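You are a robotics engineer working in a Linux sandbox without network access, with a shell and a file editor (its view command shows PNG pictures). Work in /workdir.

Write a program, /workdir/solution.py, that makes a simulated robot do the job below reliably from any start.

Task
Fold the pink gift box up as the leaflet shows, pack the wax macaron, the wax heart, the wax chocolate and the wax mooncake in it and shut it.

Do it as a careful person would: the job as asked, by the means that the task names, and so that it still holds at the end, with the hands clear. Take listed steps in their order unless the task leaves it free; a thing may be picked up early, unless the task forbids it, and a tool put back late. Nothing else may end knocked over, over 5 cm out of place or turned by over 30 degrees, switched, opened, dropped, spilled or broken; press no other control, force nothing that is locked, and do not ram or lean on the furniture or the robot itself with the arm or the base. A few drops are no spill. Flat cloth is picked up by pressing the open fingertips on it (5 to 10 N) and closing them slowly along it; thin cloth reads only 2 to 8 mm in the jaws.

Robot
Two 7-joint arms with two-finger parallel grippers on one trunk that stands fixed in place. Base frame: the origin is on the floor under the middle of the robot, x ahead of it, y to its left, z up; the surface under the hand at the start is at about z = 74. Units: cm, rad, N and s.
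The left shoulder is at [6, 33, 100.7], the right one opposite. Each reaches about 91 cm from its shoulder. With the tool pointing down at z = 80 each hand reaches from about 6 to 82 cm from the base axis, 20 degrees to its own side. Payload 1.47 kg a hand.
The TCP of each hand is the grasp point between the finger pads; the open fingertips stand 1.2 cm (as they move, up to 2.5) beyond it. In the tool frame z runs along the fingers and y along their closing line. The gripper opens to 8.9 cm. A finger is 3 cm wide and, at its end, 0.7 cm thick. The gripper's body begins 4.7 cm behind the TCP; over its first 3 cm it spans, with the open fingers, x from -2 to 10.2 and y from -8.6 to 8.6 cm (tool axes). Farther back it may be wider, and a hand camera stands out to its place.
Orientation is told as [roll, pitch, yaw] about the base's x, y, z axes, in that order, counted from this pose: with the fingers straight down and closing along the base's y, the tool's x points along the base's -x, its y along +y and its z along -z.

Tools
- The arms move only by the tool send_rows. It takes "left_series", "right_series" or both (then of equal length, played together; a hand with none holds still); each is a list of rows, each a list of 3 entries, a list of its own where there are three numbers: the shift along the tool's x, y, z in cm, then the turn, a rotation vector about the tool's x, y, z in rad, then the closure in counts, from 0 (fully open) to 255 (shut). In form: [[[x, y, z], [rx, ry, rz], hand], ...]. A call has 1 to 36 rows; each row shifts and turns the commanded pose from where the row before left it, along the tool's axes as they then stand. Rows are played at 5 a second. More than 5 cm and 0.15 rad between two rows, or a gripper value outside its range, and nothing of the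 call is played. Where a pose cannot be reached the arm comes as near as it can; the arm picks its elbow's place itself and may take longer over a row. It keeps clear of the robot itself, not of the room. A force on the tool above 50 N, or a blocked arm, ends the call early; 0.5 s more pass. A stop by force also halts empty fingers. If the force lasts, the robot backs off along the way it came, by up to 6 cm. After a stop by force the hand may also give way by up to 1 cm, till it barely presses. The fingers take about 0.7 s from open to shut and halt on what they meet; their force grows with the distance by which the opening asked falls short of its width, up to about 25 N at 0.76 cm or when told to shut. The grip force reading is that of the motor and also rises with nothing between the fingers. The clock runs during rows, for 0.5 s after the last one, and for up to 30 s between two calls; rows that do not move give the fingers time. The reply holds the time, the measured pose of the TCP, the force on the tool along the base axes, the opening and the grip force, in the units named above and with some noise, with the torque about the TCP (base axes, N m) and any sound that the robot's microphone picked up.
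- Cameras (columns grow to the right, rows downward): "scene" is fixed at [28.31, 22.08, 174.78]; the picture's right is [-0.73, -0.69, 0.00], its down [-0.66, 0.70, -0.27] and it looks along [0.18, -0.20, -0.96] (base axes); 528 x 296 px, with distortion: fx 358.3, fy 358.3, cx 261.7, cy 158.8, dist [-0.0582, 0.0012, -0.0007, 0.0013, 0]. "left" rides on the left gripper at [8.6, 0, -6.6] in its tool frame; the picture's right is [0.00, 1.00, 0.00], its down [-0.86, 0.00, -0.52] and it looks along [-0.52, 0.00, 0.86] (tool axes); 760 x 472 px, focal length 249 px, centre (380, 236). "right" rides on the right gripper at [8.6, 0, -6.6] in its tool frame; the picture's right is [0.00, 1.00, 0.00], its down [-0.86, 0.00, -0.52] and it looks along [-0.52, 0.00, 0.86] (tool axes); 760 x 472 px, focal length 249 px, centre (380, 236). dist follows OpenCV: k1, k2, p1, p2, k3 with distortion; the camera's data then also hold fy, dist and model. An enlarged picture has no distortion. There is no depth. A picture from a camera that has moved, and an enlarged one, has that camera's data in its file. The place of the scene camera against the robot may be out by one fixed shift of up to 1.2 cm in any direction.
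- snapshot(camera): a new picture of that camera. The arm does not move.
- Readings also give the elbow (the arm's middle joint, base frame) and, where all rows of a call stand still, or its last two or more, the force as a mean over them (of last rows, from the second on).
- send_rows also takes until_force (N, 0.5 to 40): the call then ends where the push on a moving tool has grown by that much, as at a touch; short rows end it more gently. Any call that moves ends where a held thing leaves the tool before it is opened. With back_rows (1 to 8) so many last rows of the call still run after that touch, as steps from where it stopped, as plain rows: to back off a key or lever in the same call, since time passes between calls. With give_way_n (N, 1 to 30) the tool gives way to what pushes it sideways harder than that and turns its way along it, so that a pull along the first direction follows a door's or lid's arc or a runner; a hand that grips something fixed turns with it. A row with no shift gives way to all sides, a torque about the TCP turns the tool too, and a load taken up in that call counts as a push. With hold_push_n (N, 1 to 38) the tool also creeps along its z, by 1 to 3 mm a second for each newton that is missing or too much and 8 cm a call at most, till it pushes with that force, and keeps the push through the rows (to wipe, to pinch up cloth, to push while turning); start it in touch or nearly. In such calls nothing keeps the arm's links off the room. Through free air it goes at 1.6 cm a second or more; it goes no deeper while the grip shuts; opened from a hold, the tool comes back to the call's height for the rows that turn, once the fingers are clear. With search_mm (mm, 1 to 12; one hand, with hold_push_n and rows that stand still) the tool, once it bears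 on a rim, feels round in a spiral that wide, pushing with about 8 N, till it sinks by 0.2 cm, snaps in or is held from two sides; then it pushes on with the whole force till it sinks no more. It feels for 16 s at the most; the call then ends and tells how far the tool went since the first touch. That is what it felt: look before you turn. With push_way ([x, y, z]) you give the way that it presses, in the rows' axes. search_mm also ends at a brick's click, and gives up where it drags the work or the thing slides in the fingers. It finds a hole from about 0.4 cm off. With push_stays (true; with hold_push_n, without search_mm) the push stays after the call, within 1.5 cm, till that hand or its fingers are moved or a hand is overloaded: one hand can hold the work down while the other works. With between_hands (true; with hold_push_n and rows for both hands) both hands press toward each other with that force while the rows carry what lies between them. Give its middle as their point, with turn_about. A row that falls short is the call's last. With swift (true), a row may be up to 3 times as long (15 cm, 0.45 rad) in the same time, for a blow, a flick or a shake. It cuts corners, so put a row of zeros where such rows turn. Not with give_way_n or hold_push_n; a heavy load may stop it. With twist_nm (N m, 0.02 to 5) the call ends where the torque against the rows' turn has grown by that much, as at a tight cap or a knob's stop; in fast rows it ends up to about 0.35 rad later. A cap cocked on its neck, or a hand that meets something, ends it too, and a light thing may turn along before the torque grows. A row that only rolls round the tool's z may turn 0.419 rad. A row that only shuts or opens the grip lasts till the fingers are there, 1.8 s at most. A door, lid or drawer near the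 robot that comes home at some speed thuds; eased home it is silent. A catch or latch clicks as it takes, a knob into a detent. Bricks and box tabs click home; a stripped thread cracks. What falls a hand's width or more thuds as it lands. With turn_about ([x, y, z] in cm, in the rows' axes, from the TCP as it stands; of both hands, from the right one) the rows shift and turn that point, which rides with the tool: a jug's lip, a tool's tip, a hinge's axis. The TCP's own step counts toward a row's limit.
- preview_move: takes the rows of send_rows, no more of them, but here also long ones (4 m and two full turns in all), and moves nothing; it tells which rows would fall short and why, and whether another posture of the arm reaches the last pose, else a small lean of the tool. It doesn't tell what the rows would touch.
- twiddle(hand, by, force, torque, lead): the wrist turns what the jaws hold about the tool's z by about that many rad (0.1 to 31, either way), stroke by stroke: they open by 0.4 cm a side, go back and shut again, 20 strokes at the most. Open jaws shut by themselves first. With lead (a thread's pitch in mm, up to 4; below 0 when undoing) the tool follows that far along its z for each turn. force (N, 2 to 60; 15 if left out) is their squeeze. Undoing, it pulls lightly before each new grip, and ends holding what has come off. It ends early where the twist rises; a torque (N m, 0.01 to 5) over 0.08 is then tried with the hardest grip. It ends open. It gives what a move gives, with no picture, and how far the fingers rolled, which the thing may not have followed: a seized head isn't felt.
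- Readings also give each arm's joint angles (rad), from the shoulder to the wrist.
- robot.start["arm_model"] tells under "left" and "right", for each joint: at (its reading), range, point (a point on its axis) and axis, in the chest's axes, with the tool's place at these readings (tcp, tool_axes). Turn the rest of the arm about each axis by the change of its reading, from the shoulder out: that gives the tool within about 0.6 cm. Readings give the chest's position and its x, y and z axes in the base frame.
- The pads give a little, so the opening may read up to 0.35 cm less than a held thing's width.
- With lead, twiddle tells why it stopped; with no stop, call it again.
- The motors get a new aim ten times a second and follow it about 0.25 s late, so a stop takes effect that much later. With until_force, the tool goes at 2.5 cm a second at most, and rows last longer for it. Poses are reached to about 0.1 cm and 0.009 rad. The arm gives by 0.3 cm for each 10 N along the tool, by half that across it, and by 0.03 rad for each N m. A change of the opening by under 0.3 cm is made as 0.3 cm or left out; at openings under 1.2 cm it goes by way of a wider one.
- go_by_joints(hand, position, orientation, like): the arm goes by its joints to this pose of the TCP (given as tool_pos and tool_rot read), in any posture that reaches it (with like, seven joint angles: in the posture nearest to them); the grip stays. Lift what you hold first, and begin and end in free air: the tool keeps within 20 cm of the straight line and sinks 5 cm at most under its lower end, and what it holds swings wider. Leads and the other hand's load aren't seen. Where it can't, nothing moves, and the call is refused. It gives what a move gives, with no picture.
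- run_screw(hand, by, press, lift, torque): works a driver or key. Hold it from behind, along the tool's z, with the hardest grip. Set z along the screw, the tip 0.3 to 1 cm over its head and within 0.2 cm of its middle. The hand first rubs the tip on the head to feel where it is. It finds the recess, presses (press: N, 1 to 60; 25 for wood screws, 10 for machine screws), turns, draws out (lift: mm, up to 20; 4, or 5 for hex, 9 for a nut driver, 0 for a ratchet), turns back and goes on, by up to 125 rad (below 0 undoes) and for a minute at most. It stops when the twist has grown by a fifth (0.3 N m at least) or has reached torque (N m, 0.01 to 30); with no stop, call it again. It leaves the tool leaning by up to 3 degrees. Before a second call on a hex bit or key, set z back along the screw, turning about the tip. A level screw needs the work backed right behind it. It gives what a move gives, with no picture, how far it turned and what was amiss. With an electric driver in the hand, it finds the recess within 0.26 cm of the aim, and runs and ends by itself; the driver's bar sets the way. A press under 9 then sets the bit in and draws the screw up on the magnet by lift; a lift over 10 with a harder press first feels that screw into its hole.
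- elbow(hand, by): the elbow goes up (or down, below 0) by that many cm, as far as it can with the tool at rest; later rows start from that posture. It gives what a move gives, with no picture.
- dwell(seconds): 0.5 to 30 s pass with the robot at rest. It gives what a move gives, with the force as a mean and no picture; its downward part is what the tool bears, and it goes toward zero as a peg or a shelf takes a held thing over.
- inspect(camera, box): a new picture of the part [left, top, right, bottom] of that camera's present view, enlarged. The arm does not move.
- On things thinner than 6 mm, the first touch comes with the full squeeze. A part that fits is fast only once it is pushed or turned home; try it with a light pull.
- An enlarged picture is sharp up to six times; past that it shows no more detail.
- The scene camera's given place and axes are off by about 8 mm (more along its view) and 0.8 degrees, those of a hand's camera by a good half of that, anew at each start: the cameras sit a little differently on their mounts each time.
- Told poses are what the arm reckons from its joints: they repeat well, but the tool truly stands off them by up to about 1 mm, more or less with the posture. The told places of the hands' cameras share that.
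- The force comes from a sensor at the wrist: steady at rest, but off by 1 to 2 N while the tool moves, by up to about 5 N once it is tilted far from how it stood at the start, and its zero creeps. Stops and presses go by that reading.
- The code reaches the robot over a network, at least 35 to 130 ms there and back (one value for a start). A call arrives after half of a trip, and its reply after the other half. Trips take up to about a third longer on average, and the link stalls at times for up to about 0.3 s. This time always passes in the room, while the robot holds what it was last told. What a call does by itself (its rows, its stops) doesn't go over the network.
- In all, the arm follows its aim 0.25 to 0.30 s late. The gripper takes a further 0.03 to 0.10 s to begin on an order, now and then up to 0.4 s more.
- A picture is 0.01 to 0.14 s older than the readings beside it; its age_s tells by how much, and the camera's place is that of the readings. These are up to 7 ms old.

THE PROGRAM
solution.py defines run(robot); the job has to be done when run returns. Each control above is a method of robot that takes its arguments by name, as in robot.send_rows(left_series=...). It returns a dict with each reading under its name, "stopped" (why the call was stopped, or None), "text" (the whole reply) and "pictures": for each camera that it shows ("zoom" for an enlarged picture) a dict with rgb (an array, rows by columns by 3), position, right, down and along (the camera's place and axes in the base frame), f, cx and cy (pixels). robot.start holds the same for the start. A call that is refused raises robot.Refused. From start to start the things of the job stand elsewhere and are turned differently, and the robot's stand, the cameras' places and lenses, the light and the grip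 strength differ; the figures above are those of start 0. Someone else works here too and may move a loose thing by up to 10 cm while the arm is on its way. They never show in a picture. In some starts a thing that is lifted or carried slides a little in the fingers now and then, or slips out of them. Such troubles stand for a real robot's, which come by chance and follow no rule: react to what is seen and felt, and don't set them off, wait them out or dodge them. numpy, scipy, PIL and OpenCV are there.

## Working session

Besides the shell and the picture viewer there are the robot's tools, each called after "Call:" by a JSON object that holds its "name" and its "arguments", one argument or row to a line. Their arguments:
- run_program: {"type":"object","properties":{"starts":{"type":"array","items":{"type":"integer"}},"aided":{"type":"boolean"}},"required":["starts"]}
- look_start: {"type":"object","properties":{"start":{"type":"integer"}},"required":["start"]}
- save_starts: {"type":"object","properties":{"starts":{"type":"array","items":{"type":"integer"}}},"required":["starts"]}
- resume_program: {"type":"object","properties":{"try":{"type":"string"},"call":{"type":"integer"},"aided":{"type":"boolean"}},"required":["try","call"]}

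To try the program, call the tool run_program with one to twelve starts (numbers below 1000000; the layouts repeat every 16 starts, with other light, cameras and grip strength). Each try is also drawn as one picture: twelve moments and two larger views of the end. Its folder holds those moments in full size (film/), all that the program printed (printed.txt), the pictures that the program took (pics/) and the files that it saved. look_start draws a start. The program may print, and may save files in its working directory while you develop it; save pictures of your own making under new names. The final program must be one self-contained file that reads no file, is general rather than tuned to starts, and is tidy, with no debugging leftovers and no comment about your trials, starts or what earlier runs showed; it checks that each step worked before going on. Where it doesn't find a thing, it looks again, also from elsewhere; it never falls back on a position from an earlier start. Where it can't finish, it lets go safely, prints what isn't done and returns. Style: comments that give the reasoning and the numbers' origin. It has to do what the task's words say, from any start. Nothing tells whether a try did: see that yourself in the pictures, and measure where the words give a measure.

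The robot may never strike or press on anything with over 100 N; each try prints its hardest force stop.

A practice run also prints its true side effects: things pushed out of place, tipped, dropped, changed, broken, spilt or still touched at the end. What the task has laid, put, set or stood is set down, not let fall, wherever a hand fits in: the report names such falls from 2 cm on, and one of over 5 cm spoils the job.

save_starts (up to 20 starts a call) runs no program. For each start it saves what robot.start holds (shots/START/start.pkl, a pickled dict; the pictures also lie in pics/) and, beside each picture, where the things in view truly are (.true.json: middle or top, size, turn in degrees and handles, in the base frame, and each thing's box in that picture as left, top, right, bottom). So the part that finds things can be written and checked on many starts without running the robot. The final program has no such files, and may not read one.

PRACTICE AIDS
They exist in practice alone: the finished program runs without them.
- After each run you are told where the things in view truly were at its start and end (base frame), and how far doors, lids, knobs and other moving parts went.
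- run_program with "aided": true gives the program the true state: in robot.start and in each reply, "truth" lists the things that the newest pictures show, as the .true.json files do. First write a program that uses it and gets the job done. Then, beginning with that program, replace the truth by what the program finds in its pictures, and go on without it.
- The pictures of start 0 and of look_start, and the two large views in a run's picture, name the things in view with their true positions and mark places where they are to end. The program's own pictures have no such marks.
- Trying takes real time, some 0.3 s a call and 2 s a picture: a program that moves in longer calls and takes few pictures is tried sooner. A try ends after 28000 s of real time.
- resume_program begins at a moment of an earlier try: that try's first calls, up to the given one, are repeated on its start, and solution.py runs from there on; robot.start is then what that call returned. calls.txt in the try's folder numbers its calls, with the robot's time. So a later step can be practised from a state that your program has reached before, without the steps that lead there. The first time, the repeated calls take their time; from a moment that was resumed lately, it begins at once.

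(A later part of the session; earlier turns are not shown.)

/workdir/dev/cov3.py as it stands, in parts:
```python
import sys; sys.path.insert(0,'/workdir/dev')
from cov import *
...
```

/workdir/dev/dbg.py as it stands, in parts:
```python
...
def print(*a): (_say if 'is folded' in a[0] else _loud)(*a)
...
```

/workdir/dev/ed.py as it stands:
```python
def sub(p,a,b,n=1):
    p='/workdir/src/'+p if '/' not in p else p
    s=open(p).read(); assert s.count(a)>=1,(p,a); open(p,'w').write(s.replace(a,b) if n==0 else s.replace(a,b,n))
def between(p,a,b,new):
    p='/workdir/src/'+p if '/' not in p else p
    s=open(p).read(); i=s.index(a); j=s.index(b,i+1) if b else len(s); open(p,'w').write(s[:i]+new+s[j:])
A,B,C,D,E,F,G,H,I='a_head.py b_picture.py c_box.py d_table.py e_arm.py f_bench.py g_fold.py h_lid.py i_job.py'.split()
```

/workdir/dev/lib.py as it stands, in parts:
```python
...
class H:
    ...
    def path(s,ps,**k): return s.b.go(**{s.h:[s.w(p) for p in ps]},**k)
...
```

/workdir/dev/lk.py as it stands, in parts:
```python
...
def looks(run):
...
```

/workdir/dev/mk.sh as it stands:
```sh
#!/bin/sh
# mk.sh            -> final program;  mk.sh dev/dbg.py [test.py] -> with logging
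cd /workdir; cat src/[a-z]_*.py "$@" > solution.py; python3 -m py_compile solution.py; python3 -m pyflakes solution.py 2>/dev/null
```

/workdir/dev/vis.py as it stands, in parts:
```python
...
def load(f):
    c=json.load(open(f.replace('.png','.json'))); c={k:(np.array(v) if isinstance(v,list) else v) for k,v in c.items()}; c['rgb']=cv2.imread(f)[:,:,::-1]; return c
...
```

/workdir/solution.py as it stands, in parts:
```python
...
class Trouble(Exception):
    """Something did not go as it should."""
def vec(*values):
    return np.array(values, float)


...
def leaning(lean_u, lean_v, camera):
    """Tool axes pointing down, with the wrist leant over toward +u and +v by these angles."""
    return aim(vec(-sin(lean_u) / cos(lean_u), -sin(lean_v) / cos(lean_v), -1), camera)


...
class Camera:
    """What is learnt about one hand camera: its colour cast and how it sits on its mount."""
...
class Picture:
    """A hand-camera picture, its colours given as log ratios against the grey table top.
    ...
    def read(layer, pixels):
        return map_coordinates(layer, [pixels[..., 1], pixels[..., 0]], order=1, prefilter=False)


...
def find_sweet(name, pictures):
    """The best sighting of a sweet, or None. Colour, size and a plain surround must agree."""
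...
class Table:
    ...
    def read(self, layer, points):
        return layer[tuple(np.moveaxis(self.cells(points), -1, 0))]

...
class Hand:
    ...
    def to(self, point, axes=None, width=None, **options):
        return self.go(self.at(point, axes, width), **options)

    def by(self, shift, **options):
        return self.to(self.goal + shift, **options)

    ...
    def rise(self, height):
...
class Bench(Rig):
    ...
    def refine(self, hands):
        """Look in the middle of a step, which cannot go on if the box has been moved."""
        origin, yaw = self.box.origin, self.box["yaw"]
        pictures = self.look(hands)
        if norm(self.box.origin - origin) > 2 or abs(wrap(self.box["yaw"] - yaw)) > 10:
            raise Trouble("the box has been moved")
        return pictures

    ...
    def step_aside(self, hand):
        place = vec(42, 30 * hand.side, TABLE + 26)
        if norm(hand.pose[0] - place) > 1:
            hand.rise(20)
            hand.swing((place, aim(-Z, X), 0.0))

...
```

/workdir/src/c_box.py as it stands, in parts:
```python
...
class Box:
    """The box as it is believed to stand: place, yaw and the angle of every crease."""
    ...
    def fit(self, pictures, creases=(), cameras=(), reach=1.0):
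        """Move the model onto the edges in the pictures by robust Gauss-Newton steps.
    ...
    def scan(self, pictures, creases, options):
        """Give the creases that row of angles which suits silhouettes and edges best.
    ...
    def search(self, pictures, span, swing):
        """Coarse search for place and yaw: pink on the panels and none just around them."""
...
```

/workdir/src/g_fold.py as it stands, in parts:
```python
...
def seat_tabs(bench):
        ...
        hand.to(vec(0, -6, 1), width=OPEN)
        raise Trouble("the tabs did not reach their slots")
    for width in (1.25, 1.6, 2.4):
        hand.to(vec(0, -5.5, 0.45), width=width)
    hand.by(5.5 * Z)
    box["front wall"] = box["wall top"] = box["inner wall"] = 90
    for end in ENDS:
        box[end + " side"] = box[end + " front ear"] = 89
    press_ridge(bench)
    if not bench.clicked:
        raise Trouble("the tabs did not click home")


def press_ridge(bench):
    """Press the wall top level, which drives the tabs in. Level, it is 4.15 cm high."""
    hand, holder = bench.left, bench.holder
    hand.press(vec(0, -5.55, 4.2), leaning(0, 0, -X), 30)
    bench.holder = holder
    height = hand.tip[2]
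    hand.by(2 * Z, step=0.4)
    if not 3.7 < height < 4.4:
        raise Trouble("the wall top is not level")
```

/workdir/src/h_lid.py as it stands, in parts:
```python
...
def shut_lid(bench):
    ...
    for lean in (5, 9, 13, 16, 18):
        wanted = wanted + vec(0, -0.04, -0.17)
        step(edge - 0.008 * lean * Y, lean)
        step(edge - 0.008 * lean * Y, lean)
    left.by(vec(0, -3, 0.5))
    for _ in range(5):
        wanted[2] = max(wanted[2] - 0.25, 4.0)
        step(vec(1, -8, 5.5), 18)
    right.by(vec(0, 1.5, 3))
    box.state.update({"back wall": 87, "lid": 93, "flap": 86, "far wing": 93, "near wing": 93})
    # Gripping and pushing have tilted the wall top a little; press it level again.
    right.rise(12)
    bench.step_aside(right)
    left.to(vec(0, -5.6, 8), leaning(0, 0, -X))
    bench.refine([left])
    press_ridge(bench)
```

Call:
{"name": "resume_program", "arguments": {
  "try": "102_start85",
  "call": 563,
  "aided": true
}}

```text
start 85: the program ran to its end; ended at 1043 s after 15 calls; force stops 0; side effects: none; picture: runs/104_start85/film.png
truly, at the start (base frame, cm): pink gift box middle [52.0, 1.0, 74.1], turned -149.0 degrees; wax macaron middle [66.8, 24.0, 75.0], turned -140.0 degrees; pink gift box inside top [52.0, 0.8, 74.3], turned -149.0 degrees; wax heart middle [44.8, 20.3, 74.9], turned -102.0 degrees; wax chocolate middle [65.7, -26.1, 74.8], turned 46.0 degrees; wax mooncake middle [54.2, -24.4, 74.9], turned 90.0 degrees; core pin middle [47.0, 30.5, 77.3], turned -90.0 degrees; pink gift box right back ear middle [47.8, -10.6, 74.1], turned to 0.0 degrees (shut 90.0, open 0.0); pink gift box inner wall middle [45.5, 11.6, 74.1], turned to 0.0 degrees (shut 90.0, open 0.0); pink gift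 box right lid wing middle [52.6, -16.7, 74.1], turned to 0.0 degrees (shut 90.0, open 0.0); pink gift box wall top middle [46.7, 9.7, 74.1], turned to -0.0 degrees (shut 90.0, open 0.0); pink gift box front wall middle [47.9, 7.7, 74.1], turned to -0.0 degrees (shut 90.0, open 0.0); core pin middle [47.0, 34.5, 77.3], turned -90.0 degrees; pink gift box right side middle [43.7, -4.0, 74.1], turned to 0.0 degrees (shut 90.0, open 0.0); pink gift box left front ear middle [56.0, 12.8, 74.1], turned to -0.0 degrees (shut 90.0, open 0.0); pink gift box right front ear middle [39.6, 2.8, 74.1], turned to -0.0 degrees (shut 90.0, open 0.0)
truly, at the end (base frame, cm): pink gift box middle [47.6, 0.5, 74.1], turned -177.0 degrees; pink gift box inside top [47.6, 0.3, 74.3], turned -177.0 degrees; pink gift box wall top middle [47.3, 6.1, 78.1], turned to 88.9 degrees (shut 90.0, open 0.0); pink gift box front wall middle [47.3, 6.4, 76.1], turned to 89.2 degrees (shut 90.0, open 0.0); pink gift box inner wall middle [47.3, 5.7, 76.1], turned to 90.1 degrees (shut 90.0, open 0.0); pink gift box lid flap middle [47.4, 5.3, 76.5], turned to 87.6 degrees (shut 90.0, open 0.0); pink gift box lid middle [47.6, -0.1, 78.0], turned to 92.1 degrees (shut 90.0, open 0.0); pink gift box right lid wing middle [40.6, -0.2, 76.6], turned to 97.1 degrees (shut 90.0, open 0.0); pink gift box right side middle [39.9, 0.1, 76.1], turned to 88.9 degrees (shut 90.0, open 0.0); pink gift box left lid wing middle [54.6, 0.5, 76.6], turned to 97.7 degrees (shut 90.0, open 0.0); pink gift box left side middle [55.3, 0.9, 76.1], turned to 88.9 degrees (shut 90.0, open 0.0); pink gift box back wall middle [47.9, -5.5, 76.1], turned to 88.3 degrees (shut 90.0, open 0.0); brass thumb nut middle [57.0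, 32.5, 74.8], turned -90.0 degrees; pin block middle [47.0, 36.5, 75.0], turned -90.0 degrees; brass thumb nut middle [57.0, 40.0, 74.8], turned -90.0 degrees; core pin middle [47.0, 42.5, 77.3], turned -90.0 degrees
truly, parts that move: pink gift box right back ear turns from 90 (shut) to 0 (open) degrees: 0 at the start, 0 to 0 on the way, 0 at the end; pink gift box inner wall turns from 90 (shut) to 0 (open) degrees: 0 at the start, 0 to 90.1 on the way, 90.1 at the end; pink gift box right lid wing turns from 90 (shut) to 0 (open) degrees: 0 at the start, 0 to 97.1 on the way, 97.1 at the end; pink gift box wall top turns from 90 (shut) to 0 (open) degrees: -0 at the start, -0 to 88.9 on the way, 88.9 at the end; pink gift box front wall turns from 90 (shut) to 0 (open) degrees: -0 at the start, -0 to 89.2 on the way, 89.2 at the end; pink gift box right side turns from 90 (shut) to 0 (open) degrees: 0 at the start, 0 to 88.9 on the way, 88.9 at the end; pink gift box left front ear turns from 90 (shut) to 0 (open) degrees: -0 at the start, -0 to 89.5 on the way, 89.5 at the end; pink gift box right front ear turns from 90 (shut) to 0 (open) degrees: -0 at the start, -0 to -0 on the way, -0 at the end
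{'left_tool_pos': [46.2, 10.37, 81.34], 'left_contact_force': [-0.7, 0.4, 0.3], 'left_width': 0.0, 'right_tool_pos': [42.04, -29.97, 100.0], 'right_contact_force': [0.4, 0.9, -0.3], 'right_width': 4.45}
now {'wall top': 88.9, 'lid flap': 87.6, 'lid': 92.1, 'right lid wing': 97.1, 'left lid wing': 97.7, 'back wall': 88.3}
after 30 {'wall top': 88.9, 'lid flap': 87.6, 'lid': 92.1, 'right lid wing': 97.1, 'left lid wing': 97.7, 'back wall': 88.3}
after 60 {'wall top': 88.9, 'lid flap': 87.6, 'lid': 92.1, 'right lid wing': 97.1, 'left lid wing': 97.7, 'back wall': 88.3}
after 90 {'wall top': 88.9, 'lid flap': 87.6, 'lid': 92.1, 'right lid wing': 97.1, 'left lid wing': 97.7, 'back wall': 88.3}
```

```bash
cd /workdir && sh dev/mk.sh
```

```text
(no output)
```

```bash
cd /workdir && for d in runs/098_start* runs/099_start* runs/101_start*; do [ -f $d/looks.pkl ] && python3 - $d <<'EOF'
import sys,pickle
L=pickle.load(open(sys.argv[1]+'/looks.pkl','rb'))
def f(l):
    t=l['truth']; g=lambda n:'%5.1f'%t['pink gift box '+n]['now']
    return ' '.join(map(g,('wall top','inner wall','back wall','lid','lid flap')))
if 'shut_lid' in L[-2]['where']: print(sys.argv[1][5:],f(L[-2]),'|',f(L[-1]))
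EOF
done
```

```text
098_start48  89.4  89.6  86.7  93.2  85.9 |  92.2  88.5  86.8  93.3  84.2
098_start49  89.0  89.9  86.7  93.2  86.0 |  91.9  88.8  86.8  93.2  84.3
098_start50  89.5  89.5  86.8  93.9  85.4 |  91.8  88.8  86.8  93.9  83.6
098_start51  88.4  90.5  86.7  92.8  86.3 |  90.5  90.2  86.7  92.8  84.7
098_start52  89.6  89.4  86.8  93.2  86.0 |  91.7  88.9  86.8  93.3  84.2
098_start53  88.3  90.7  86.8  93.0  86.1 |  90.9  89.8  86.8  93.1  84.4
098_start54  88.9  90.1  86.7  92.9  86.2 |  90.9  89.8  86.7  92.9  84.5
098_start55  89.0  89.9  86.7  93.3  85.9 |  92.0  88.7  86.8  93.5  84.0
098_start56  89.3  89.6  86.7  93.4  85.8 |  91.6  89.1  86.8  93.5  84.0
098_start58  89.6  89.4  86.7  93.2  85.9 |  92.3  88.4  86.8  93.3  84.2
098_start59  90.4  88.6  86.8  93.8  85.4 |  92.2  88.5  86.8  93.8  83.7
098_start60  90.5  88.4  86.9  94.7  84.6 |  93.4  87.2  86.9  94.8  82.7
099_start61  90.0  89.0  87.5  93.3  86.2 |  91.8  88.9  86.8  93.9  83.6
099_start62  89.3  89.6  86.9  94.1  85.2 |  92.6  88.0  86.8  94.1  83.4
099_start64  88.5  90.5  86.8  93.3  85.9 |  92.2  88.5  86.8  93.4  84.1
099_start65  89.7  89.3  86.8  93.4  85.8 |  92.3  88.4  86.8  93.5  84.0
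099_start66  90.0  89.0  86.8  93.5  85.7 |  93.0  87.7  86.8  93.6  83.9
099_start67  89.6  89.3  86.6  92.1  86.8 |  91.7  88.9  86.7  92.3  85.1
099_start68  88.9  90.0  86.8  93.5  85.7 |  91.9  88.8  86.8  93.4  84.0
099_start69  88.9  90.1  86.7  93.1  86.0 |  91.7  88.9  86.7  93.2  84.3
099_start70  89.1  89.9  86.7  93.3  85.9 |  93.4  87.3  86.8  93.6  83.9
099_start71  88.3  90.7  86.7  92.9  86.2 |  90.4  90.3  86.7  93.0  84.5
099_start72  88.5  90.5  86.8  93.0  86.2 |  91.6  89.1  86.7  93.1  84.4
101_start73  88.7  90.2  86.7  93.0  86.1 |  93.5  87.2  86.8  93.6  83.9
101_start74  90.4  88.5  86.9  95.1  84.2 |  93.2  87.5  86.9  95.2  82.2
101_start75  88.4  90.6  86.7  92.7  86.4 |  91.3  89.4  86.7  92.8  84.7
101_start76  89.3  89.6  86.8  93.5  85.7 |  92.5  88.1  86.8  93.6  83.9
101_start77  91.0  87.9  86.9  94.5  84.8 |  93.8  86.8  86.9  94.6  82.8
101_start78  88.6  90.4  87.4  92.9  86.5 |  90.5  90.2  86.7  92.8  84.7
101_start79  90.0  88.9  86.9  94.2  85.1 |  92.6  88.0  86.9  94.2  83.3
101_start80  89.9  89.1  86.8  93.6  85.6 |  93.4  87.2  86.8  93.6  83.8
101_start81  89.8  89.2  86.8  93.8  85.4 |  91.6  89.0  86.8  93.8  83.6
101_start82  90.3  88.7  86.8  93.5  85.7 |  92.2  88.4  86.8  93.6  83.9
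101_start83  87.8  91.1  86.8  93.5  85.7 |  90.5  90.1  86.7  93.4  84.1
101_start84  89.2  89.8  86.7  93.2  85.9 |  91.5  89.1  86.8  93.2  84.2
```

```bash
cd /workdir && for s in 73 74 83; do echo == $s; grep -i click runs/101_start$s/log.txt | cut -c1-60,200-420; done; grep -n -E "press_ridge|look" runs/101_start83/log.txt | tail -14 | cut -c1-260; sed -n 1,200p runs/101_start83/log.txt >/dev/null; grep -o -E "^[0-9]+ [0-9]+ [a-z_]+:[0-9]+<[a-z_]+|wt[0-9-]+ iw[0-9-]+" runs/101_start83/log.txt | paste -s -d' ' | grep -o -E "[0-9]+ [0-9]+ [a-z_]+:[0-9]+<[a-z_]+ wt[0-9-]+ iw[0-9-]+" | awk '{k=$4" "$5; if(k!=p) print; p=k}' | tail -25
```

```text
== 73
256 408 press:731<press_ridge:1520 send | l [-0.03 -5.57  4. fbe88 ffe90 heard: click, click
== 74
304 483 seat_tabs:1507<roll_front:1478 send | l [-0.03 -5.49fs88 fbe88 ffe90 heard: click, click
== 83
344 514 press:731<press_ridge:1520 send | l [-0.06 -5.57  4.8 fbe88 ffe90 heard: click, click
688:look 618 bring:1194<put_down:1213 s0.87 [58.28  0.53  2.13] err [-0.02 -0.07  0.13] 
695:625 picture:796<look:927 snapshot left
696:look 625 carry:1257<pack:1774 s0.94 [58.22  0.51  2.06] err [-0.08 -0.09  0.06] 
701:629 picture:796<look:927 snapshot left
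702:630 picture:796<look:927 snapshot right
703:look 630 stand_by:973 s0.89 [58.18  0.61  2.29] err [-0.12  0.01  0.29] 
751:676 picture:796<look:927 snapshot left
752:look 676 shut_lid:1718 s0.86 [58.2   1.14  2.12] err [ 0.   -0.16  0.12] 
753:677 1137 press:729<press_ridge:1520 send | l [ 0.02 -5.52  5.9 ] F[-0.4  0.1 -0.2] w0.00/22 | r [17.32 30.5  23.59] F[-0.4 -1.5 -2.3] w0.00/23 | ([58.2, 1.3], -178.0, 0) fw89 wt88 iw91 lid94 fla86 ns89 nw91 nfe90 fw96 ffe90
754:678 1140 press:731<press_ridge:1520 send | l [ 0.   -5.59  4.19] F[-0.1  0.3  0.3] w0.00/22 | r [17.32 30.5  23.59] F[-0.2 -1.6 -2.3] w0.00/23 | ([58.3, 1.3], -178.0, 0) fw89 wt88 iw91 lid94 fla86 ns89 nw91 nfe90 fw96 ffe90
762:686 1147 press_ridge:1523<shut_lid:1719 send | l [ 0.6  -5.87  4.14] F[-1.3  0.2  3.3] w0.00/22 | r [17.32 30.51 23.58] F[ 0.1 -1.5 -2.4] w0.00/23 | ([57.7, 1.5], -177.0, 0) fw89 wt90 iw90 lid93 fla84 ns89 nw91 nfe90 fw96 ffe90
767:691 picture:796<look:927 snapshot left
768:692 picture:796<look:927 snapshot right
769:## look 692 stand_by:973 s0.75 [57.77  1.47  2.88] err [ 0.07 -0.03 -0.12] bw87/87 lid92/93 fla83/84
331 498 seat_tabs:1487<roll_front wt98 iw53
332 499 seat_tabs:1494<roll_front wt98 iw56
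333 500 seat_tabs:1494<roll_front wt97 iw60
334 502 seat_tabs:1494<roll_front wt89 iw72
335 503 seat_tabs:1494<roll_front wt80 iw85
336 504 seat_tabs:1494<roll_front wt76 iw93
337 505 seat_tabs:1502<roll_front wt73 iw107
339 508 seat_tabs:1507<roll_front wt78 iw100
340 508 seat_tabs:1507<roll_front wt79 iw100
344 514 press:731<press_ridge wt81 iw98
347 517 bear_down:740<press wt83 iw96
348 518 bear_down:740<press wt86 iw93
349 518 bear_down:740<press wt89 iw90
352 522 press_ridge:1523<seat_tabs wt90 iw89
435 644 grip:652<pinch_front wt90 iw91
437 648 grip:652<pull wt89 iw90
450 662 grip:652<pinch_front wt89 iw91
455 671 grip:652<raise_back_wall wt89 iw92
461 698 grip:652<raise_back_wall wt88 iw90
475 721 grip:652<pinch_front wt89 iw92
521 884 grip:652<fold_lid_edges wt88 iw91
535 909 grip:652<pinch_front wt88 iw92
548 945 grip:652<fold_lid_edges wt88 iw91
681 1142 bear_down:740<press wt90 iw91
686 1147 press_ridge:1523<shut_lid wt90 iw90
```

```bash
cd /workdir && python3 - <<'EOF'
import sys; sys.path.insert(0,'/workdir/dev')
from ed import *
sub(H,'''    # Gripping and pushing have tilted the wall top a little; press it level again.
    right.rise(12)
    bench.step_aside(right)
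    left.to(vec(0, -5.6, 8), leaning(0, 0, -X))
    bench.refine([left])
    press_ridge(bench)
''','')
sub(H,'''    right.by(vec(0, 1.5, 3))
''','''    right.by(vec(0, 1.5, 3))
    right.rise(12)
''')
sub(G,'''    press_ridge(bench)
    if not bench.clicked:
        raise Trouble("the tabs did not click home")


def press_ridge(bench):
    """Press the wall top level, which drives the tabs in. Level, it is 4.15 cm high."""
    hand, holder = bench.left, bench.holder
''','''    # Pressing the wall top level drives the tabs in. Level, it is 4.15 cm high.
    holder = bench.holder
''')
sub(G,'''        raise Trouble("the wall top is not level")
''','''        raise Trouble("the wall top is not level")
    if not bench.clicked:
        raise Trouble("the tabs did not click home")
''')
EOF
tail -22 src/g_fold.py; tail -10 src/h_lid.py; sh dev/mk.sh; python3 - <<'EOF'
import re
s=open('/workdir/solution.py').read()
print('triple blanks:',[s[:m.start()].count('\n') for m in re.finditer(r'\n{4,}',s)])
for m in re.finditer(r'(\n+)# -{20}',s): print(len(m[1]),end=' ')
EOF
```

```text
            break
        for lean in (5, 0):
            hand.to(vec(0, -5.75, 0.6), leaning(0, lean, -X), 0.0)
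    if hand.read("width") > 1.2:
        hand.to(vec(0, -6, 1), width=OPEN)
        raise Trouble("the tabs did not reach their slots")
    for width in (1.25, 1.6, 2.4):
        hand.to(vec(0, -5.5, 0.45), width=width)
    hand.by(5.5 * Z)
    box["front wall"] = box["wall top"] = box["inner wall"] = 90
    for end in ENDS:
        box[end + " side"] = box[end + " front ear"] = 89
    # Pressing the wall top level drives the tabs in. Level, it is 4.15 cm high.
    holder = bench.holder
    hand.press(vec(0, -5.55, 4.2), leaning(0, 0, -X), 30)
    bench.holder = holder
    height = hand.tip[2]
    hand.by(2 * Z, step=0.4)
    if not 3.7 < height < 4.4:
        raise Trouble("the wall top is not level")
    if not bench.clicked:
        raise Trouble("the tabs did not click home")
        wanted = wanted + vec(0, -0.04, -0.17)
        step(edge - 0.008 * lean * Y, lean)
        step(edge - 0.008 * lean * Y, lean)
    left.by(vec(0, -3, 0.5))
    for _ in range(5):
        wanted[2] = max(wanted[2] - 0.25, 4.0)
        step(vec(1, -8, 5.5), 18)
    right.by(vec(0, 1.5, 3))
    right.rise(12)
    box.state.update({"back wall": 87, "lid": 93, "flap": 86, "far wing": 93, "near wing": 93})
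triple blanks: [422]
3 3 4 3 3 3 3 3 3 
```

```bash
cd /workdir && python3 - <<'EOF'
p='/workdir/src/c_box.py'; s=open(p).read().rstrip('\n')+'\n'; open(p,'w').write(s)
EOF
sh dev/mk.sh; python3 - <<'EOF'
import sys, json, glob, importlib.util, re
import numpy as np, cv2
s=open('/workdir/solution.py').read()
print('triple blanks:',[s[:m.start()].count('\n') for m in re.finditer(r'\n{4,}',s)], max(map(len,s.split('\n'))))
spec=importlib.util.spec_from_file_location('S','/workdir/solution.py'); S=importlib.util.module_from_spec(spec); spec.loader.exec_module(S)
f='/workdir/runs/102_start87/pics/012_right.png'
j=json.load(open(f[:-4]+'.json')); j['rgb']=cv2.imread(f)[...,::-1]
p=S.Picture(j,S.Camera())
for b in (S.Box(55,60,180),S.Box(-50,0,180),S.Box(55,-30,90)):
    b.search([p],12,24); print(b.fit([p],reach=1.5)); b.scan([p],*S.LID_SCAN); print(b.fit([p],['lid']))
j['rgb']=np.zeros_like(j['rgb']); p=S.Picture(j,S.Camera()); b=S.Box(55,0,180); print(b.fit([p]), S.find_sweet('heart',[p]))
EOF
md5sum solution.py; cp solution.py dev/final_v2.py
```

```text
triple blanks: [] 100
0.0
0.0
0.0
0.0
0.024509803921568627
0.075
0.0 None
0a80cc3ffbcf4c70186718900040e4fb  solution.py
```

Call:
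{"name": "run_program", "arguments": {
  "starts": [87,97,98,99,100,101,102,103,104,105,106,107]
}}

```text
start 87: the program ran to its end; ended at 981 s after 583 calls; force stops 0; side effects: none; picture: runs/105_start87/film.png
truly, at the start (base frame, cm): pink gift box middle [59.1, -0.5, 74.1], turned 164.0 degrees; wax macaron middle [56.3, 20.9, 75.0], turned 23.0 degrees; pink gift box inside top [59.1, -0.7, 74.3], turned 164.0 degrees; wax heart middle [69.5, 28.0, 74.9], turned -59.0 degrees; wax chocolate middle [58.4, -31.8, 74.8], turned 64.0 degrees; wax mooncake middle [75.9, -11.6, 74.9], turned 64.0 degrees; pink gift box right front ear middle [52.1, 9.8, 74.1], turned to -0.0 degrees (shut 90.0, open 0.0); pink gift box right lid wing middle [46.6, -13.1, 74.1], turned to 0.0 degrees (shut 90.0, open 0.0); pink gift box right side middle [49.9, 2.1, 74.1], turned to 0.0 degrees (shut 90.0, open 0.0); pink gift box lid flap middle [53.1, -21.8, 74.1], turned to 0.0 degrees (shut 90.0, open 0.0); pink gift box lid middle [55.0, -15.2, 74.1], turned to -0.0 degrees (shut 90.0, open 0.0); pink gift box right back ear middle [47.8, -5.4, 74.1], turned to 0.0 degrees (shut 90.0, open 0.0); pink gift box wall top middle [61.9, 9.2, 74.1], turned to -0.0 degrees (shut 90.0, open 0.0); pink gift box front wall middle [61.3, 7.0, 74.1], turned to -0.0 degrees (shut 90.0, open 0.0); pink gift box inner wall middle [62.5, 11.4, 74.1], turned to 0.0 degrees (shut 90.0, open 0.0); pink gift box back wall middle [57.0, -8.1, 74.1], turned to -0.0 degrees (shut 90.0, open 0.0)
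truly, at the end (base frame, cm): pink gift box middle [57.3, 1.2, 74.1], turned 180.0 degrees; pink gift box inside top [57.3, 1.0, 74.3], turned 180.0 degrees; core pin middle [57.0, 35.5, 77.3], turned -90.0 degrees; core pin middle [57.0, 39.5, 77.3], turned -90.0 degrees; core pin middle [57.0, 43.5, 77.3], turned -90.0 degrees; pin block middle [57.0, 41.5, 75.0], turned -90.0 degrees; core pin middle [57.0, 47.5, 77.3], turned -90.0 degrees; pink gift box right front ear middle [52.0, 6.8, 76.1], turned to 89.5 degrees (shut 90.0, open 0.0); pink gift box wall top middle [57.3, 6.8, 78.1], turned to 89.4 degrees (shut 90.0, open 0.0); brass thumb nut middle [67.0, 37.5, 74.8], turned -90.0 degrees; pink gift box right back ear middle [51.8, -4.4, 76.1], turned to 89.2 degrees (shut 90.0, open 0.0); pink gift box front wall middle [57.3, 7.1, 76.1], turned to 89.2 degrees (shut 90.0, open 0.0); pink gift box lid flap middle [57.3, 6.0, 76.5], turned to 85.8 degrees (shut 90.0, open 0.0); pink gift box back wall middle [57.2, -4.8, 76.1], turned to 86.8 degrees (shut 90.0, open 0.0); pink gift box right side middle [49.6, 1.2, 76.1], turned to 89.0 degrees (shut 90.0, open 0.0); pink gift box right lid wing middle [50.2, 0.7, 76.6], turned to 94.7 degrees (shut 90.0, open 0.0)
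truly, parts that move: pink gift box right front ear turns from 90 (shut) to 0 (open) degrees: -0 at the start, -27.9 to 153.5 on the way, 89.5 at the end; pink gift box right lid wing turns from 90 (shut) to 0 (open) degrees: 0 at the start, 0 to 162.1 on the way, 94.7 at the end; pink gift box right side turns from 90 (shut) to 0 (open) degrees: 0 at the start, -0.5 to 146.3 on the way, 89 at the end; pink gift box lid flap turns from 90 (shut) to 0 (open) degrees: 0 at the start, -0.8 to 102.4 on the way, 85.8 at the end; pink gift box lid turns from 90 (shut) to 0 (open) degrees: -0 at the start, -0.7 to 93.4 on the way, 93.4 at the end; pink gift box right back ear turns from 90 (shut) to 0 (open) degrees: 0 at the start, -27.9 to 152.5 on the way, 89.2 at the end; pink gift box wall top turns from 90 (shut) to 0 (open) degrees: -0 at the start, -0.2 to 98.5 on the way, 89.4 at the end; pink gift box front wall turns from 90 (shut) to 0 (open) degrees: -0 at the start, -0.1 to 90.8 on the way, 89.2 at the end
The box is folded, packed and shut.

start 97: the program ran to its end; ended at 977 s after 551 calls; force stops 0; side effects: none; picture: runs/105_start97/film.png
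truly, at the start (base frame, cm): pink gift box middle [43.9, -6.8, 74.1], turned 168.0 degrees; wax macaron middle [34.3, 20.4, 75.0], turned -105.0 degrees; pink gift box inside top [43.8, -7.0, 74.3], turned 168.0 degrees; wax heart middle [46.1, 23.7, 74.9], turned 133.0 degrees; wax chocolate middle [40.8, -44.1, 74.8], turned 107.0 degrees; wax mooncake middle [67.7, -29.0, 74.9], turned -156.0 degrees; pink gift box inner wall middle [46.5, 5.3, 74.1], turned to 0.0 degrees (shut 90.0, open 0.0); pink gift box wall top middle [46.1, 3.1, 74.1], turned to -0.0 degrees (shut 90.0, open 0.0); pink gift box front wall middle [45.6, 0.9, 74.1], turned to -0.0 degrees (shut 90.0, open 0.0); pink gift box right front ear middle [36.2, 3.1, 74.1], turned to -0.0 degrees (shut 90.0, open 0.0); pink gift box left front ear middle [55.0, -1.0, 74.1], turned to -0.0 degrees (shut 90.0, open 0.0); core pin middle [37.0, 30.5, 77.3], turned -90.0 degrees; pink gift box right side middle [34.5, -4.7, 74.1], turned to 0.0 degrees (shut 90.0, open 0.0); brass thumb nut middle [47.0, 32.5, 74.8], turned -90.0 degrees; core pin middle [37.0, 34.5, 77.3], turned -90.0 degrees; pink gift box lid middle [40.6, -21.7, 74.1], turned to -0.0 degrees (shut 90.0, open 0.0)
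truly, at the end (base frame, cm): pink gift box middle [46.0, 0.5, 74.1], turned -179.0 degrees; pink gift box inside top [46.0, 0.3, 74.3], turned -179.0 degrees; core pin middle [37.0, 30.5, 77.3], turned -90.0 degrees; core pin middle [37.0, 34.5, 77.3], turned -90.0 degrees; core pin middle [37.0, 38.5, 77.3], turned -90.0 degrees; brass thumb nut middle [47.0, 32.5, 74.8], turned -90.0 degrees; core pin middle [37.0, 42.5, 77.3], turned -90.0 degrees; pin block middle [37.0, 36.5, 75.0], turned -90.0 degrees; brass thumb nut middle [47.0, 40.0, 74.8], turned -90.0 degrees; pink gift box wall top middle [45.9, 6.1, 78.1], turned to 89.9 degrees (shut 90.0, open 0.0); pink gift box front wall middle [45.9, 6.4, 76.1], turned to 89.2 degrees (shut 90.0, open 0.0); pink gift box inner wall middle [45.9, 5.7, 76.1], turned to 89.1 degrees (shut 90.0, open 0.0); pink gift box lid flap middle [45.9, 5.2, 76.5], turned to 85.6 degrees (shut 90.0, open 0.0); pink gift box back wall middle [46.1, -5.5, 76.1], turned to 86.8 degrees (shut 90.0, open 0.0); pink gift box left front ear middle [51.2, 6.2, 76.1], turned to 89.5 degrees (shut 90.0, open 0.0); pink gift box left back ear middle [51.6, -5.0, 76.1], turned to 89.3 degrees (shut 90.0, open 0.0)
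truly, parts that move: pink gift box inner wall turns from 90 (shut) to 0 (open) degrees: 0 at the start, 0 to 109.1 on the way, 89.1 at the end; pink gift box wall top turns from 90 (shut) to 0 (open) degrees: -0 at the start, -0.1 to 98.6 on the way, 89.9 at the end; pink gift box front wall turns from 90 (shut) to 0 (open) degrees: -0 at the start, -0.1 to 90.8 on the way, 89.2 at the end; pink gift box right front ear turns from 90 (shut) to 0 (open) degrees: -0 at the start, -34.1 to 154.9 on the way, 89.5 at the end; pink gift box left front ear turns from 90 (shut) to 0 (open) degrees: -0 at the start, -20.8 to 151.2 on the way, 89.5 at the end; pink gift box right side turns from 90 (shut) to 0 (open) degrees: 0 at the start, 0 to 147.7 on the way, 89 at the end; pink gift box lid turns from 90 (shut) to 0 (open) degrees: -0 at the start, -3.5 to 93.6 on the way, 93.6 at the end; pink gift box left lid wing turns from 90 (shut) to 0 (open) degrees: 0 at the start, 0 to 161.2 on the way, 94.4 at the end
The box is folded, packed and shut.

start 98: the program ran to its end; ended at 898 s after 533 calls; force stops 0; side effects: none; picture: runs/105_start98/film.png
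truly, at the start (base frame, cm): pink gift box middle [48.9, -6.1, 74.1], turned 177.0 degrees; wax macaron middle [53.3, 21.7, 75.0], turned -23.0 degrees; pink gift box inside top [48.9, -6.3, 74.3], turned 177.0 degrees; wax heart middle [69.8, 13.6, 74.9], turned -86.0 degrees; wax chocolate middle [51.3, -37.0, 74.8], turned 177.0 degrees; wax mooncake middle [69.5, -30.0, 74.9], turned -21.0 degrees; pink gift box inner wall middle [49.5, 6.3, 74.1], turned to 0.0 degrees (shut 90.0, open 0.0); pink gift box wall top middle [49.4, 4.0, 74.1], turned to -0.0 degrees (shut 90.0, open 0.0); pink gift box right front ear middle [39.7, 2.4, 74.1], turned to -0.0 degrees (shut 90.0, open 0.0); pink gift box front wall middle [49.3, 1.8, 74.1], turned to -0.0 degrees (shut 90.0, open 0.0); core pin middle [47.0, 30.5, 77.3], turned -90.0 degrees; pink gift box right lid wing middle [39.5, -21.1, 74.1], turned to 0.0 degrees (shut 90.0, open 0.0); core pin middle [47.0, 34.5, 77.3], turned -90.0 degrees; pink gift box left front ear middle [58.8, 1.4, 74.1], turned to -0.0 degrees (shut 90.0, open 0.0); pink gift box lid middle [48.1, -21.3, 74.1], turned to -0.0 degrees (shut 90.0, open 0.0); pink gift box right back ear middle [38.9, -13.4, 74.1], turned to 0.0 degrees (shut 90.0, open 0.0)
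truly, at the end (base frame, cm): pink gift box middle [51.2, 0.4, 74.1], turned -178.0 degrees; pink gift box inside top [51.2, 0.3, 74.3], turned -178.0 degrees; core pin middle [47.0, 30.5, 77.3], turned -90.0 degrees; core pin middle [47.0, 34.5, 77.3], turned -90.0 degrees; core pin middle [47.0, 38.5, 77.3], turned -90.0 degrees; pin block middle [47.0, 36.5, 75.0], turned -90.0 degrees; brass thumb nut middle [57.0, 32.5, 74.8], turned -90.0 degrees; brass thumb nut middle [57.0, 40.0, 74.8], turned -90.0 degrees; pink gift box wall top middle [51.0, 6.0, 78.0], turned to 91.7 degrees (shut 90.0, open 0.0); pink gift box front wall middle [51.0, 6.4, 76.1], turned to 89.2 degrees (shut 90.0, open 0.0); pink gift box inner wall middle [51.0, 5.7, 76.1], turned to 87.2 degrees (shut 90.0, open 0.0); pink gift box back wall middle [51.4, -5.6, 76.1], turned to 86.9 degrees (shut 90.0, open 0.0); pink gift box lid flap middle [51.0, 5.2, 76.1], turned to 84.1 degrees (shut 90.0, open 0.0); pink gift box left front ear middle [56.2, 6.2, 76.1], turned to 89.5 degrees (shut 90.0, open 0.0); pink gift box left back ear middle [56.8, -5.0, 76.1], turned to 89.2 degrees (shut 90.0, open 0.0); pink gift box right lid wing middle [44.2, -0.3, 76.4], turned to 95.2 degrees (shut 90.0, open 0.0)
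truly, parts that move: pink gift box inner wall turns from 90 (shut) to 0 (open) degrees: 0 at the start, -0.1 to 108 on the way, 87.2 at the end; pink gift box wall top turns from 90 (shut) to 0 (open) degrees: -0 at the start, -0.1 to 98.7 on the way, 91.7 at the end; pink gift box right front ear turns from 90 (shut) to 0 (open) degrees: -0 at the start, -53.5 to 153.9 on the way, 89.5 at the end; pink gift box front wall turns from 90 (shut) to 0 (open) degrees: -0 at the start, -0 to 90.9 on the way, 89.2 at the end; pink gift box right lid wing turns from 90 (shut) to 0 (open) degrees: 0 at the start, 0 to 161.3 on the way, 95.2 at the end; pink gift box left front ear turns from 90 (shut) to 0 (open) degrees: -0 at the start, -18.4 to 152.2 on the way, 89.5 at the end; pink gift box lid turns from 90 (shut) to 0 (open) degrees: -0 at the start, -1.4 to 95.2 on the way, 95.2 at the end; pink gift box right back ear turns from 90 (shut) to 0 (open) degrees: 0 at the start, -53.5 to 154.3 on the way, 89.3 at the end
The box is folded, packed and shut.

start 99: the program ran to its end; ended at 1066 s after 660 calls; force stops 0; side effects: none; picture: runs/105_start99/film.png
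truly, at the start (base frame, cm): pink gift box middle [65.9, -15.4, 74.1], turned 168.0 degrees; wax macaron middle [55.5, 5.7, 75.0], turned -136.0 degrees; pink gift box inside top [65.9, -15.5, 74.3], turned 168.0 degrees; wax heart middle [74.5, 8.1, 74.9], turned 71.0 degrees; wax chocolate middle [53.3, -42.9, 74.8], turned 159.0 degrees; wax mooncake middle [75.4, -29.4, 74.9], turned -165.0 degrees; clamp frame middle [56.5, 59.5, 74.5], turned -90.0 degrees; core pin middle [57.0, 37.5, 77.3], turned -90.0 degrees; pink gift box right lid wing middle [54.3, -28.8, 74.1], turned to 0.0 degrees (shut 90.0, open 0.0); core pin middle [57.0, 33.5, 77.3], turned -90.0 degrees; pink gift box right back ear middle [54.9, -21.1, 74.1], turned to 0.0 degrees (shut 90.0, open 0.0); core pin middle [57.0, 29.5, 77.3], turned -90.0 degrees; pink gift box lid flap middle [61.4, -37.0, 74.1], turned to 0.0 degrees (shut 90.0, open 0.0); pink gift box lid middle [62.8, -30.3, 74.1], turned to -0.0 degrees (shut 90.0, open 0.0); pin block middle [57.0, 31.5, 75.0], turned -90.0 degrees; pink gift box right side middle [56.5, -13.4, 74.1], turned to 0.0 degrees (shut 90.0, open 0.0)
truly, at the end (base frame, cm): pink gift box middle [57.5, 1.7, 74.1], turned -179.0 degrees; pink gift box inside top [57.5, 1.6, 74.3], turned -179.0 degrees; core pin middle [57.0, 29.5, 77.3], turned -90.0 degrees; core pin middle [57.0, 33.5, 77.3], turned -90.0 degrees; core pin middle [57.0, 25.5, 77.3], turned -90.0 degrees; core pin middle [57.0, 37.5, 77.3], turned -90.0 degrees; pin block middle [57.0, 31.5, 75.0], turned -90.0 degrees; pink gift box right front ear middle [52.2, 7.3, 76.1], turned to 89.5 degrees (shut 90.0, open 0.0); pink gift box wall top middle [57.5, 7.3, 78.1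], turned to 89.1 degrees (shut 90.0, open 0.0); brass thumb nut middle [67.0, 27.5, 74.8], turned -90.0 degrees; brass thumb nut middle [67.0, 35.0, 74.8], turned -90.0 degrees; pink gift box front wall middle [57.5, 7.7, 76.1], turned to 89.2 degrees (shut 90.0, open 0.0); pink gift box inner wall middle [57.5, 6.9, 76.1], turned to 89.8 degrees (shut 90.0, open 0.0); pink gift box lid flap middle [57.5, 6.5, 76.5], turned to 85.9 degrees (shut 90.0, open 0.0); pink gift box right side middle [49.9, 1.6, 76.1], turned to 89.0 degrees (shut 90.0, open 0.0); pink gift box right lid wing middle [50.4, 1.2, 76.6], turned to 91.3 degrees (shut 90.0, open 0.0)
truly, parts that move: pink gift box right lid wing turns from 90 (shut) to 0 (open) degrees: 0 at the start, 0 to 160.8 on the way, 91.3 at the end; pink gift box right back ear turns from 90 (shut) to 0 (open) degrees: 0 at the start, -27.9 to 153 on the way, 89.2 at the end; pink gift box lid flap turns from 90 (shut) to 0 (open) degrees: 0 at the start, -3 to 104.4 on the way, 85.9 at the end; pink gift box lid turns from 90 (shut) to 0 (open) degrees: -0 at the start, -2.2 to 93.3 on the way, 93.3 at the end; pink gift box right side turns from 90 (shut) to 0 (open) degrees: 0 at the start, -0.8 to 146.1 on the way, 89 at the end; pink gift box right front ear turns from 90 (shut) to 0 (open) degrees: -0 at the start, -27.9 to 153.6 on the way, 89.5 at the end; pink gift box back wall turns from 90 (shut) to 0 (open) degrees: -0 at the start, -0 to 90.7 on the way, 86.8 at the end; pink gift box left lid wing turns from 90 (shut) to 0 (open) degrees: 0 at the start, 0 to 160.4 on the way, 95.2 at the end
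The box is folded, packed and shut.

start 100: the program ran to its end; ended at 962 s after 567 calls; force stops 0; side effects: none; picture: runs/105_start100/film.png
truly, at the start (base frame, cm): pink gift box middle [59.9, -5.9, 74.1], turned 150.0 degrees; wax macaron middle [58.1, 17.1, 75.0], turned -20.0 degrees; pink gift box inside top [59.9, -6.1, 74.3], turned 150.0 degrees; wax heart middle [75.4, 27.1, 74.9], turned -45.0 degrees; wax chocolate middle [66.9, -28.0, 74.8], turned 38.0 degrees; wax mooncake middle [48.8, -35.3, 74.9], turned -70.0 degrees; pink gift box right front ear middle [55.6, 5.8, 74.1], turned to -0.0 degrees (shut 90.0, open 0.0); core pin middle [52.0, 35.5, 77.3], turned -90.0 degrees; pink gift box right side middle [51.6, -1.1, 74.1], turned to 0.0 degrees (shut 90.0, open 0.0); pink gift box right lid wing middle [44.8, -15.1, 74.1], turned to 0.0 degrees (shut 90.0, open 0.0); core pin middle [52.0, 39.5, 77.3], turned -90.0 degrees; pink gift box right back ear middle [47.7, -7.9, 74.1], turned to 0.0 degrees (shut 90.0, open 0.0); pink gift box lid flap middle [48.9, -25.1, 74.1], turned to 0.0 degrees (shut 90.0, open 0.0); pink gift box lid middle [52.3, -19.1, 74.1], turned to -0.0 degrees (shut 90.0, open 0.0); pink gift box wall top middle [65.0, 2.9, 74.1], turned to -0.0 degrees (shut 90.0, open 0.0); pink gift box front wall middle [63.9, 0.9, 74.1], turned to -0.0 degrees (shut 90.0, open 0.0)
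truly, at the end (base frame, cm): pink gift box middle [52.8, 1.1, 74.1], turned -179.0 degrees; pink gift box inside top [52.8, 1.0, 74.3], turned -179.0 degrees; core pin middle [52.0, 35.5, 77.3], turned -90.0 degrees; core pin middle [52.0, 39.5, 77.3], turned -90.0 degrees; core pin middle [52.0, 43.5, 77.3], turned -90.0 degrees; pin block middle [52.0, 41.5, 75.0], turned -90.0 degrees; core pin middle [52.0, 47.5, 77.3], turned -90.0 degrees; brass thumb nut middle [62.0, 37.5, 74.8], turned -90.0 degrees; pink gift box wall top middle [52.7, 6.8, 78.1], turned to 88.3 degrees (shut 90.0, open 0.0); pink gift box front wall middle [52.7, 7.1, 76.1], turned to 89.2 degrees (shut 90.0, open 0.0); pink gift box inner wall middle [52.7, 6.4, 76.1], turned to 90.7 degrees (shut 90.0, open 0.0); pink gift box lid flap middle [52.7, 5.9, 76.5], turned to 85.7 degrees (shut 90.0, open 0.0); brass thumb nut middle [62.0, 45.0, 74.8], turned -90.0 degrees; pink gift box back wall middle [52.9, -4.9, 76.1], turned to 86.8 degrees (shut 90.0, open 0.0); pink gift box left front ear middle [57.9, 6.8, 76.1], turned to 89.5 degrees (shut 90.0, open 0.0); pink gift box right side middle [45.1, 1.0, 76.1], turned to 89.0 degrees (shut 90.0, open 0.0)
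truly, parts that move: pink gift box right front ear turns from 90 (shut) to 0 (open) degrees: -0 at the start, -27.9 to 153.3 on the way, 89.5 at the end; pink gift box right side turns from 90 (shut) to 0 (open) degrees: 0 at the start, -0.4 to 146.2 on the way, 89 at the end; pink gift box right lid wing turns from 90 (shut) to 0 (open) degrees: 0 at the start, 0 to 162.2 on the way, 96.2 at the end; pink gift box right back ear turns from 90 (shut) to 0 (open) degrees: 0 at the start, -27.9 to 154.7 on the way, 89.2 at the end; pink gift box lid flap turns from 90 (shut) to 0 (open) degrees: 0 at the start, -11.9 to 112.5 on the way, 85.7 at the end; pink gift box lid turns from 90 (shut) to 0 (open) degrees: -0 at the start, -0.9 to 93.5 on the way, 93.5 at the end; pink gift box wall top turns from 90 (shut) to 0 (open) degrees: -0 at the start, -0.2 to 98.4 on the way, 88.3 at the end; pink gift box front wall turns from 90 (shut) to 0 (open) degrees: -0 at the start, -0 to 90.7 on the way, 89.2 at the end
The box is folded, packed and shut.

start 101: the program ran to its end; ended at 988 s after 599 calls; force stops 0; side effects: none; picture: runs/105_start101/film.png
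truly, at the start (base frame, cm): pink gift box middle [52.0, 1.0, 74.1], turned -149.0 degrees; wax macaron middle [66.8, 24.0, 75.0], turned -140.0 degrees; pink gift box inside top [52.0, 0.8, 74.3], turned -149.0 degrees; wax heart middle [44.8, 20.3, 74.9], turned -102.0 degrees; wax chocolate middle [65.7, -26.1, 74.8], turned 46.0 degrees; wax mooncake middle [54.2, -24.4, 74.9], turned 90.0 degrees; core pin middle [47.0, 30.5, 77.3], turned -90.0 degrees; core pin middle [47.0, 34.5, 77.3], turned -90.0 degrees; pink gift box inner wall middle [45.5, 11.6, 74.1], turned to 0.0 degrees (shut 90.0, open 0.0); core pin middle [47.0, 38.5, 77.3], turned -90.0 degrees; pink gift box wall top middle [46.7, 9.7, 74.1], turned to -0.0 degrees (shut 90.0, open 0.0); pink gift box front wall middle [47.9, 7.7, 74.1], turned to -0.0 degrees (shut 90.0, open 0.0); pin block middle [47.0, 36.5, 75.0], turned -90.0 degrees; pink gift box right back ear middle [47.8, -10.6, 74.1], turned to 0.0 degrees (shut 90.0, open 0.0); pink gift box right lid wing middle [52.6, -16.7, 74.1], turned to 0.0 degrees (shut 90.0, open 0.0); pink gift box left front ear middle [56.0, 12.8, 74.1], turned to -0.0 degrees (shut 90.0, open 0.0)
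truly, at the end (base frame, cm): pink gift box middle [47.5, 0.9, 74.1], turned -177.0 degrees; pink gift box inside top [47.5, 0.7, 74.3], turned -177.0 degrees; core pin middle [47.0, 30.5, 77.3], turned -90.0 degrees; core pin middle [47.0, 34.5, 77.3], turned -90.0 degrees; core pin middle [47.0, 38.5, 77.3], turned -90.0 degrees; pin block middle [47.0, 36.5, 75.0], turned -90.0 degrees; brass thumb nut middle [57.0, 32.5, 74.8], turned -90.0 degrees; brass thumb nut middle [57.0, 40.0, 74.8], turned -90.0 degrees; pink gift box wall top middle [47.1, 6.5, 78.1], turned to 89.8 degrees (shut 90.0, open 0.0); pink gift box front wall middle [47.1, 6.8, 76.1], turned to 89.2 degrees (shut 90.0, open 0.0); pink gift box inner wall middle [47.2, 6.1, 76.1], turned to 89.2 degrees (shut 90.0, open 0.0); pink gift box lid flap middle [47.2, 5.7, 76.4], turned to 85.6 degrees (shut 90.0, open 0.0); pink gift box left front ear middle [52.4, 6.8, 76.1], turned to 89.5 degrees (shut 90.0, open 0.0); pink gift box back wall middle [47.8, -5.1, 76.1], turned to 86.8 degrees (shut 90.0, open 0.0); pink gift box left back ear middle [53.2, -4.4, 76.1], turned to 89.2 degrees (shut 90.0, open 0.0); pink gift box lid middle [47.5, 0.2, 78.0], turned to 93.7 degrees (shut 90.0, open 0.0)
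truly, parts that move: pink gift box inner wall turns from 90 (shut) to 0 (open) degrees: 0 at the start, 0 to 104 on the way, 89.2 at the end; pink gift box wall top turns from 90 (shut) to 0 (open) degrees: -0 at the start, -0.1 to 98.6 on the way, 89.8 at the end; pink gift box front wall turns from 90 (shut) to 0 (open) degrees: -0 at the start, -0.1 to 90.8 on the way, 89.2 at the end; pink gift box right back ear turns from 90 (shut) to 0 (open) degrees: 0 at the start, -25.6 to 152.8 on the way, 89.2 at the end; pink gift box right lid wing turns from 90 (shut) to 0 (open) degrees: 0 at the start, -0.4 to 162.1 on the way, 96.9 at the end; pink gift box left front ear turns from 90 (shut) to 0 (open) degrees: -0 at the start, -20.7 to 152 on the way, 89.5 at the end; pink gift box right front ear turns from 90 (shut) to 0 (open) degrees: -0 at the start, -25.6 to 153.5 on the way, 89.5 at the end; pink gift box right side turns from 90 (shut) to 0 (open) degrees: 0 at the start, -1.1 to 145 on the way, 89 at the end
The box is folded, packed and shut.

start 102: the program ran to its end; ended at 966 s after 552 calls; force stops 0; side effects: none; picture: runs/105_start102/film.png
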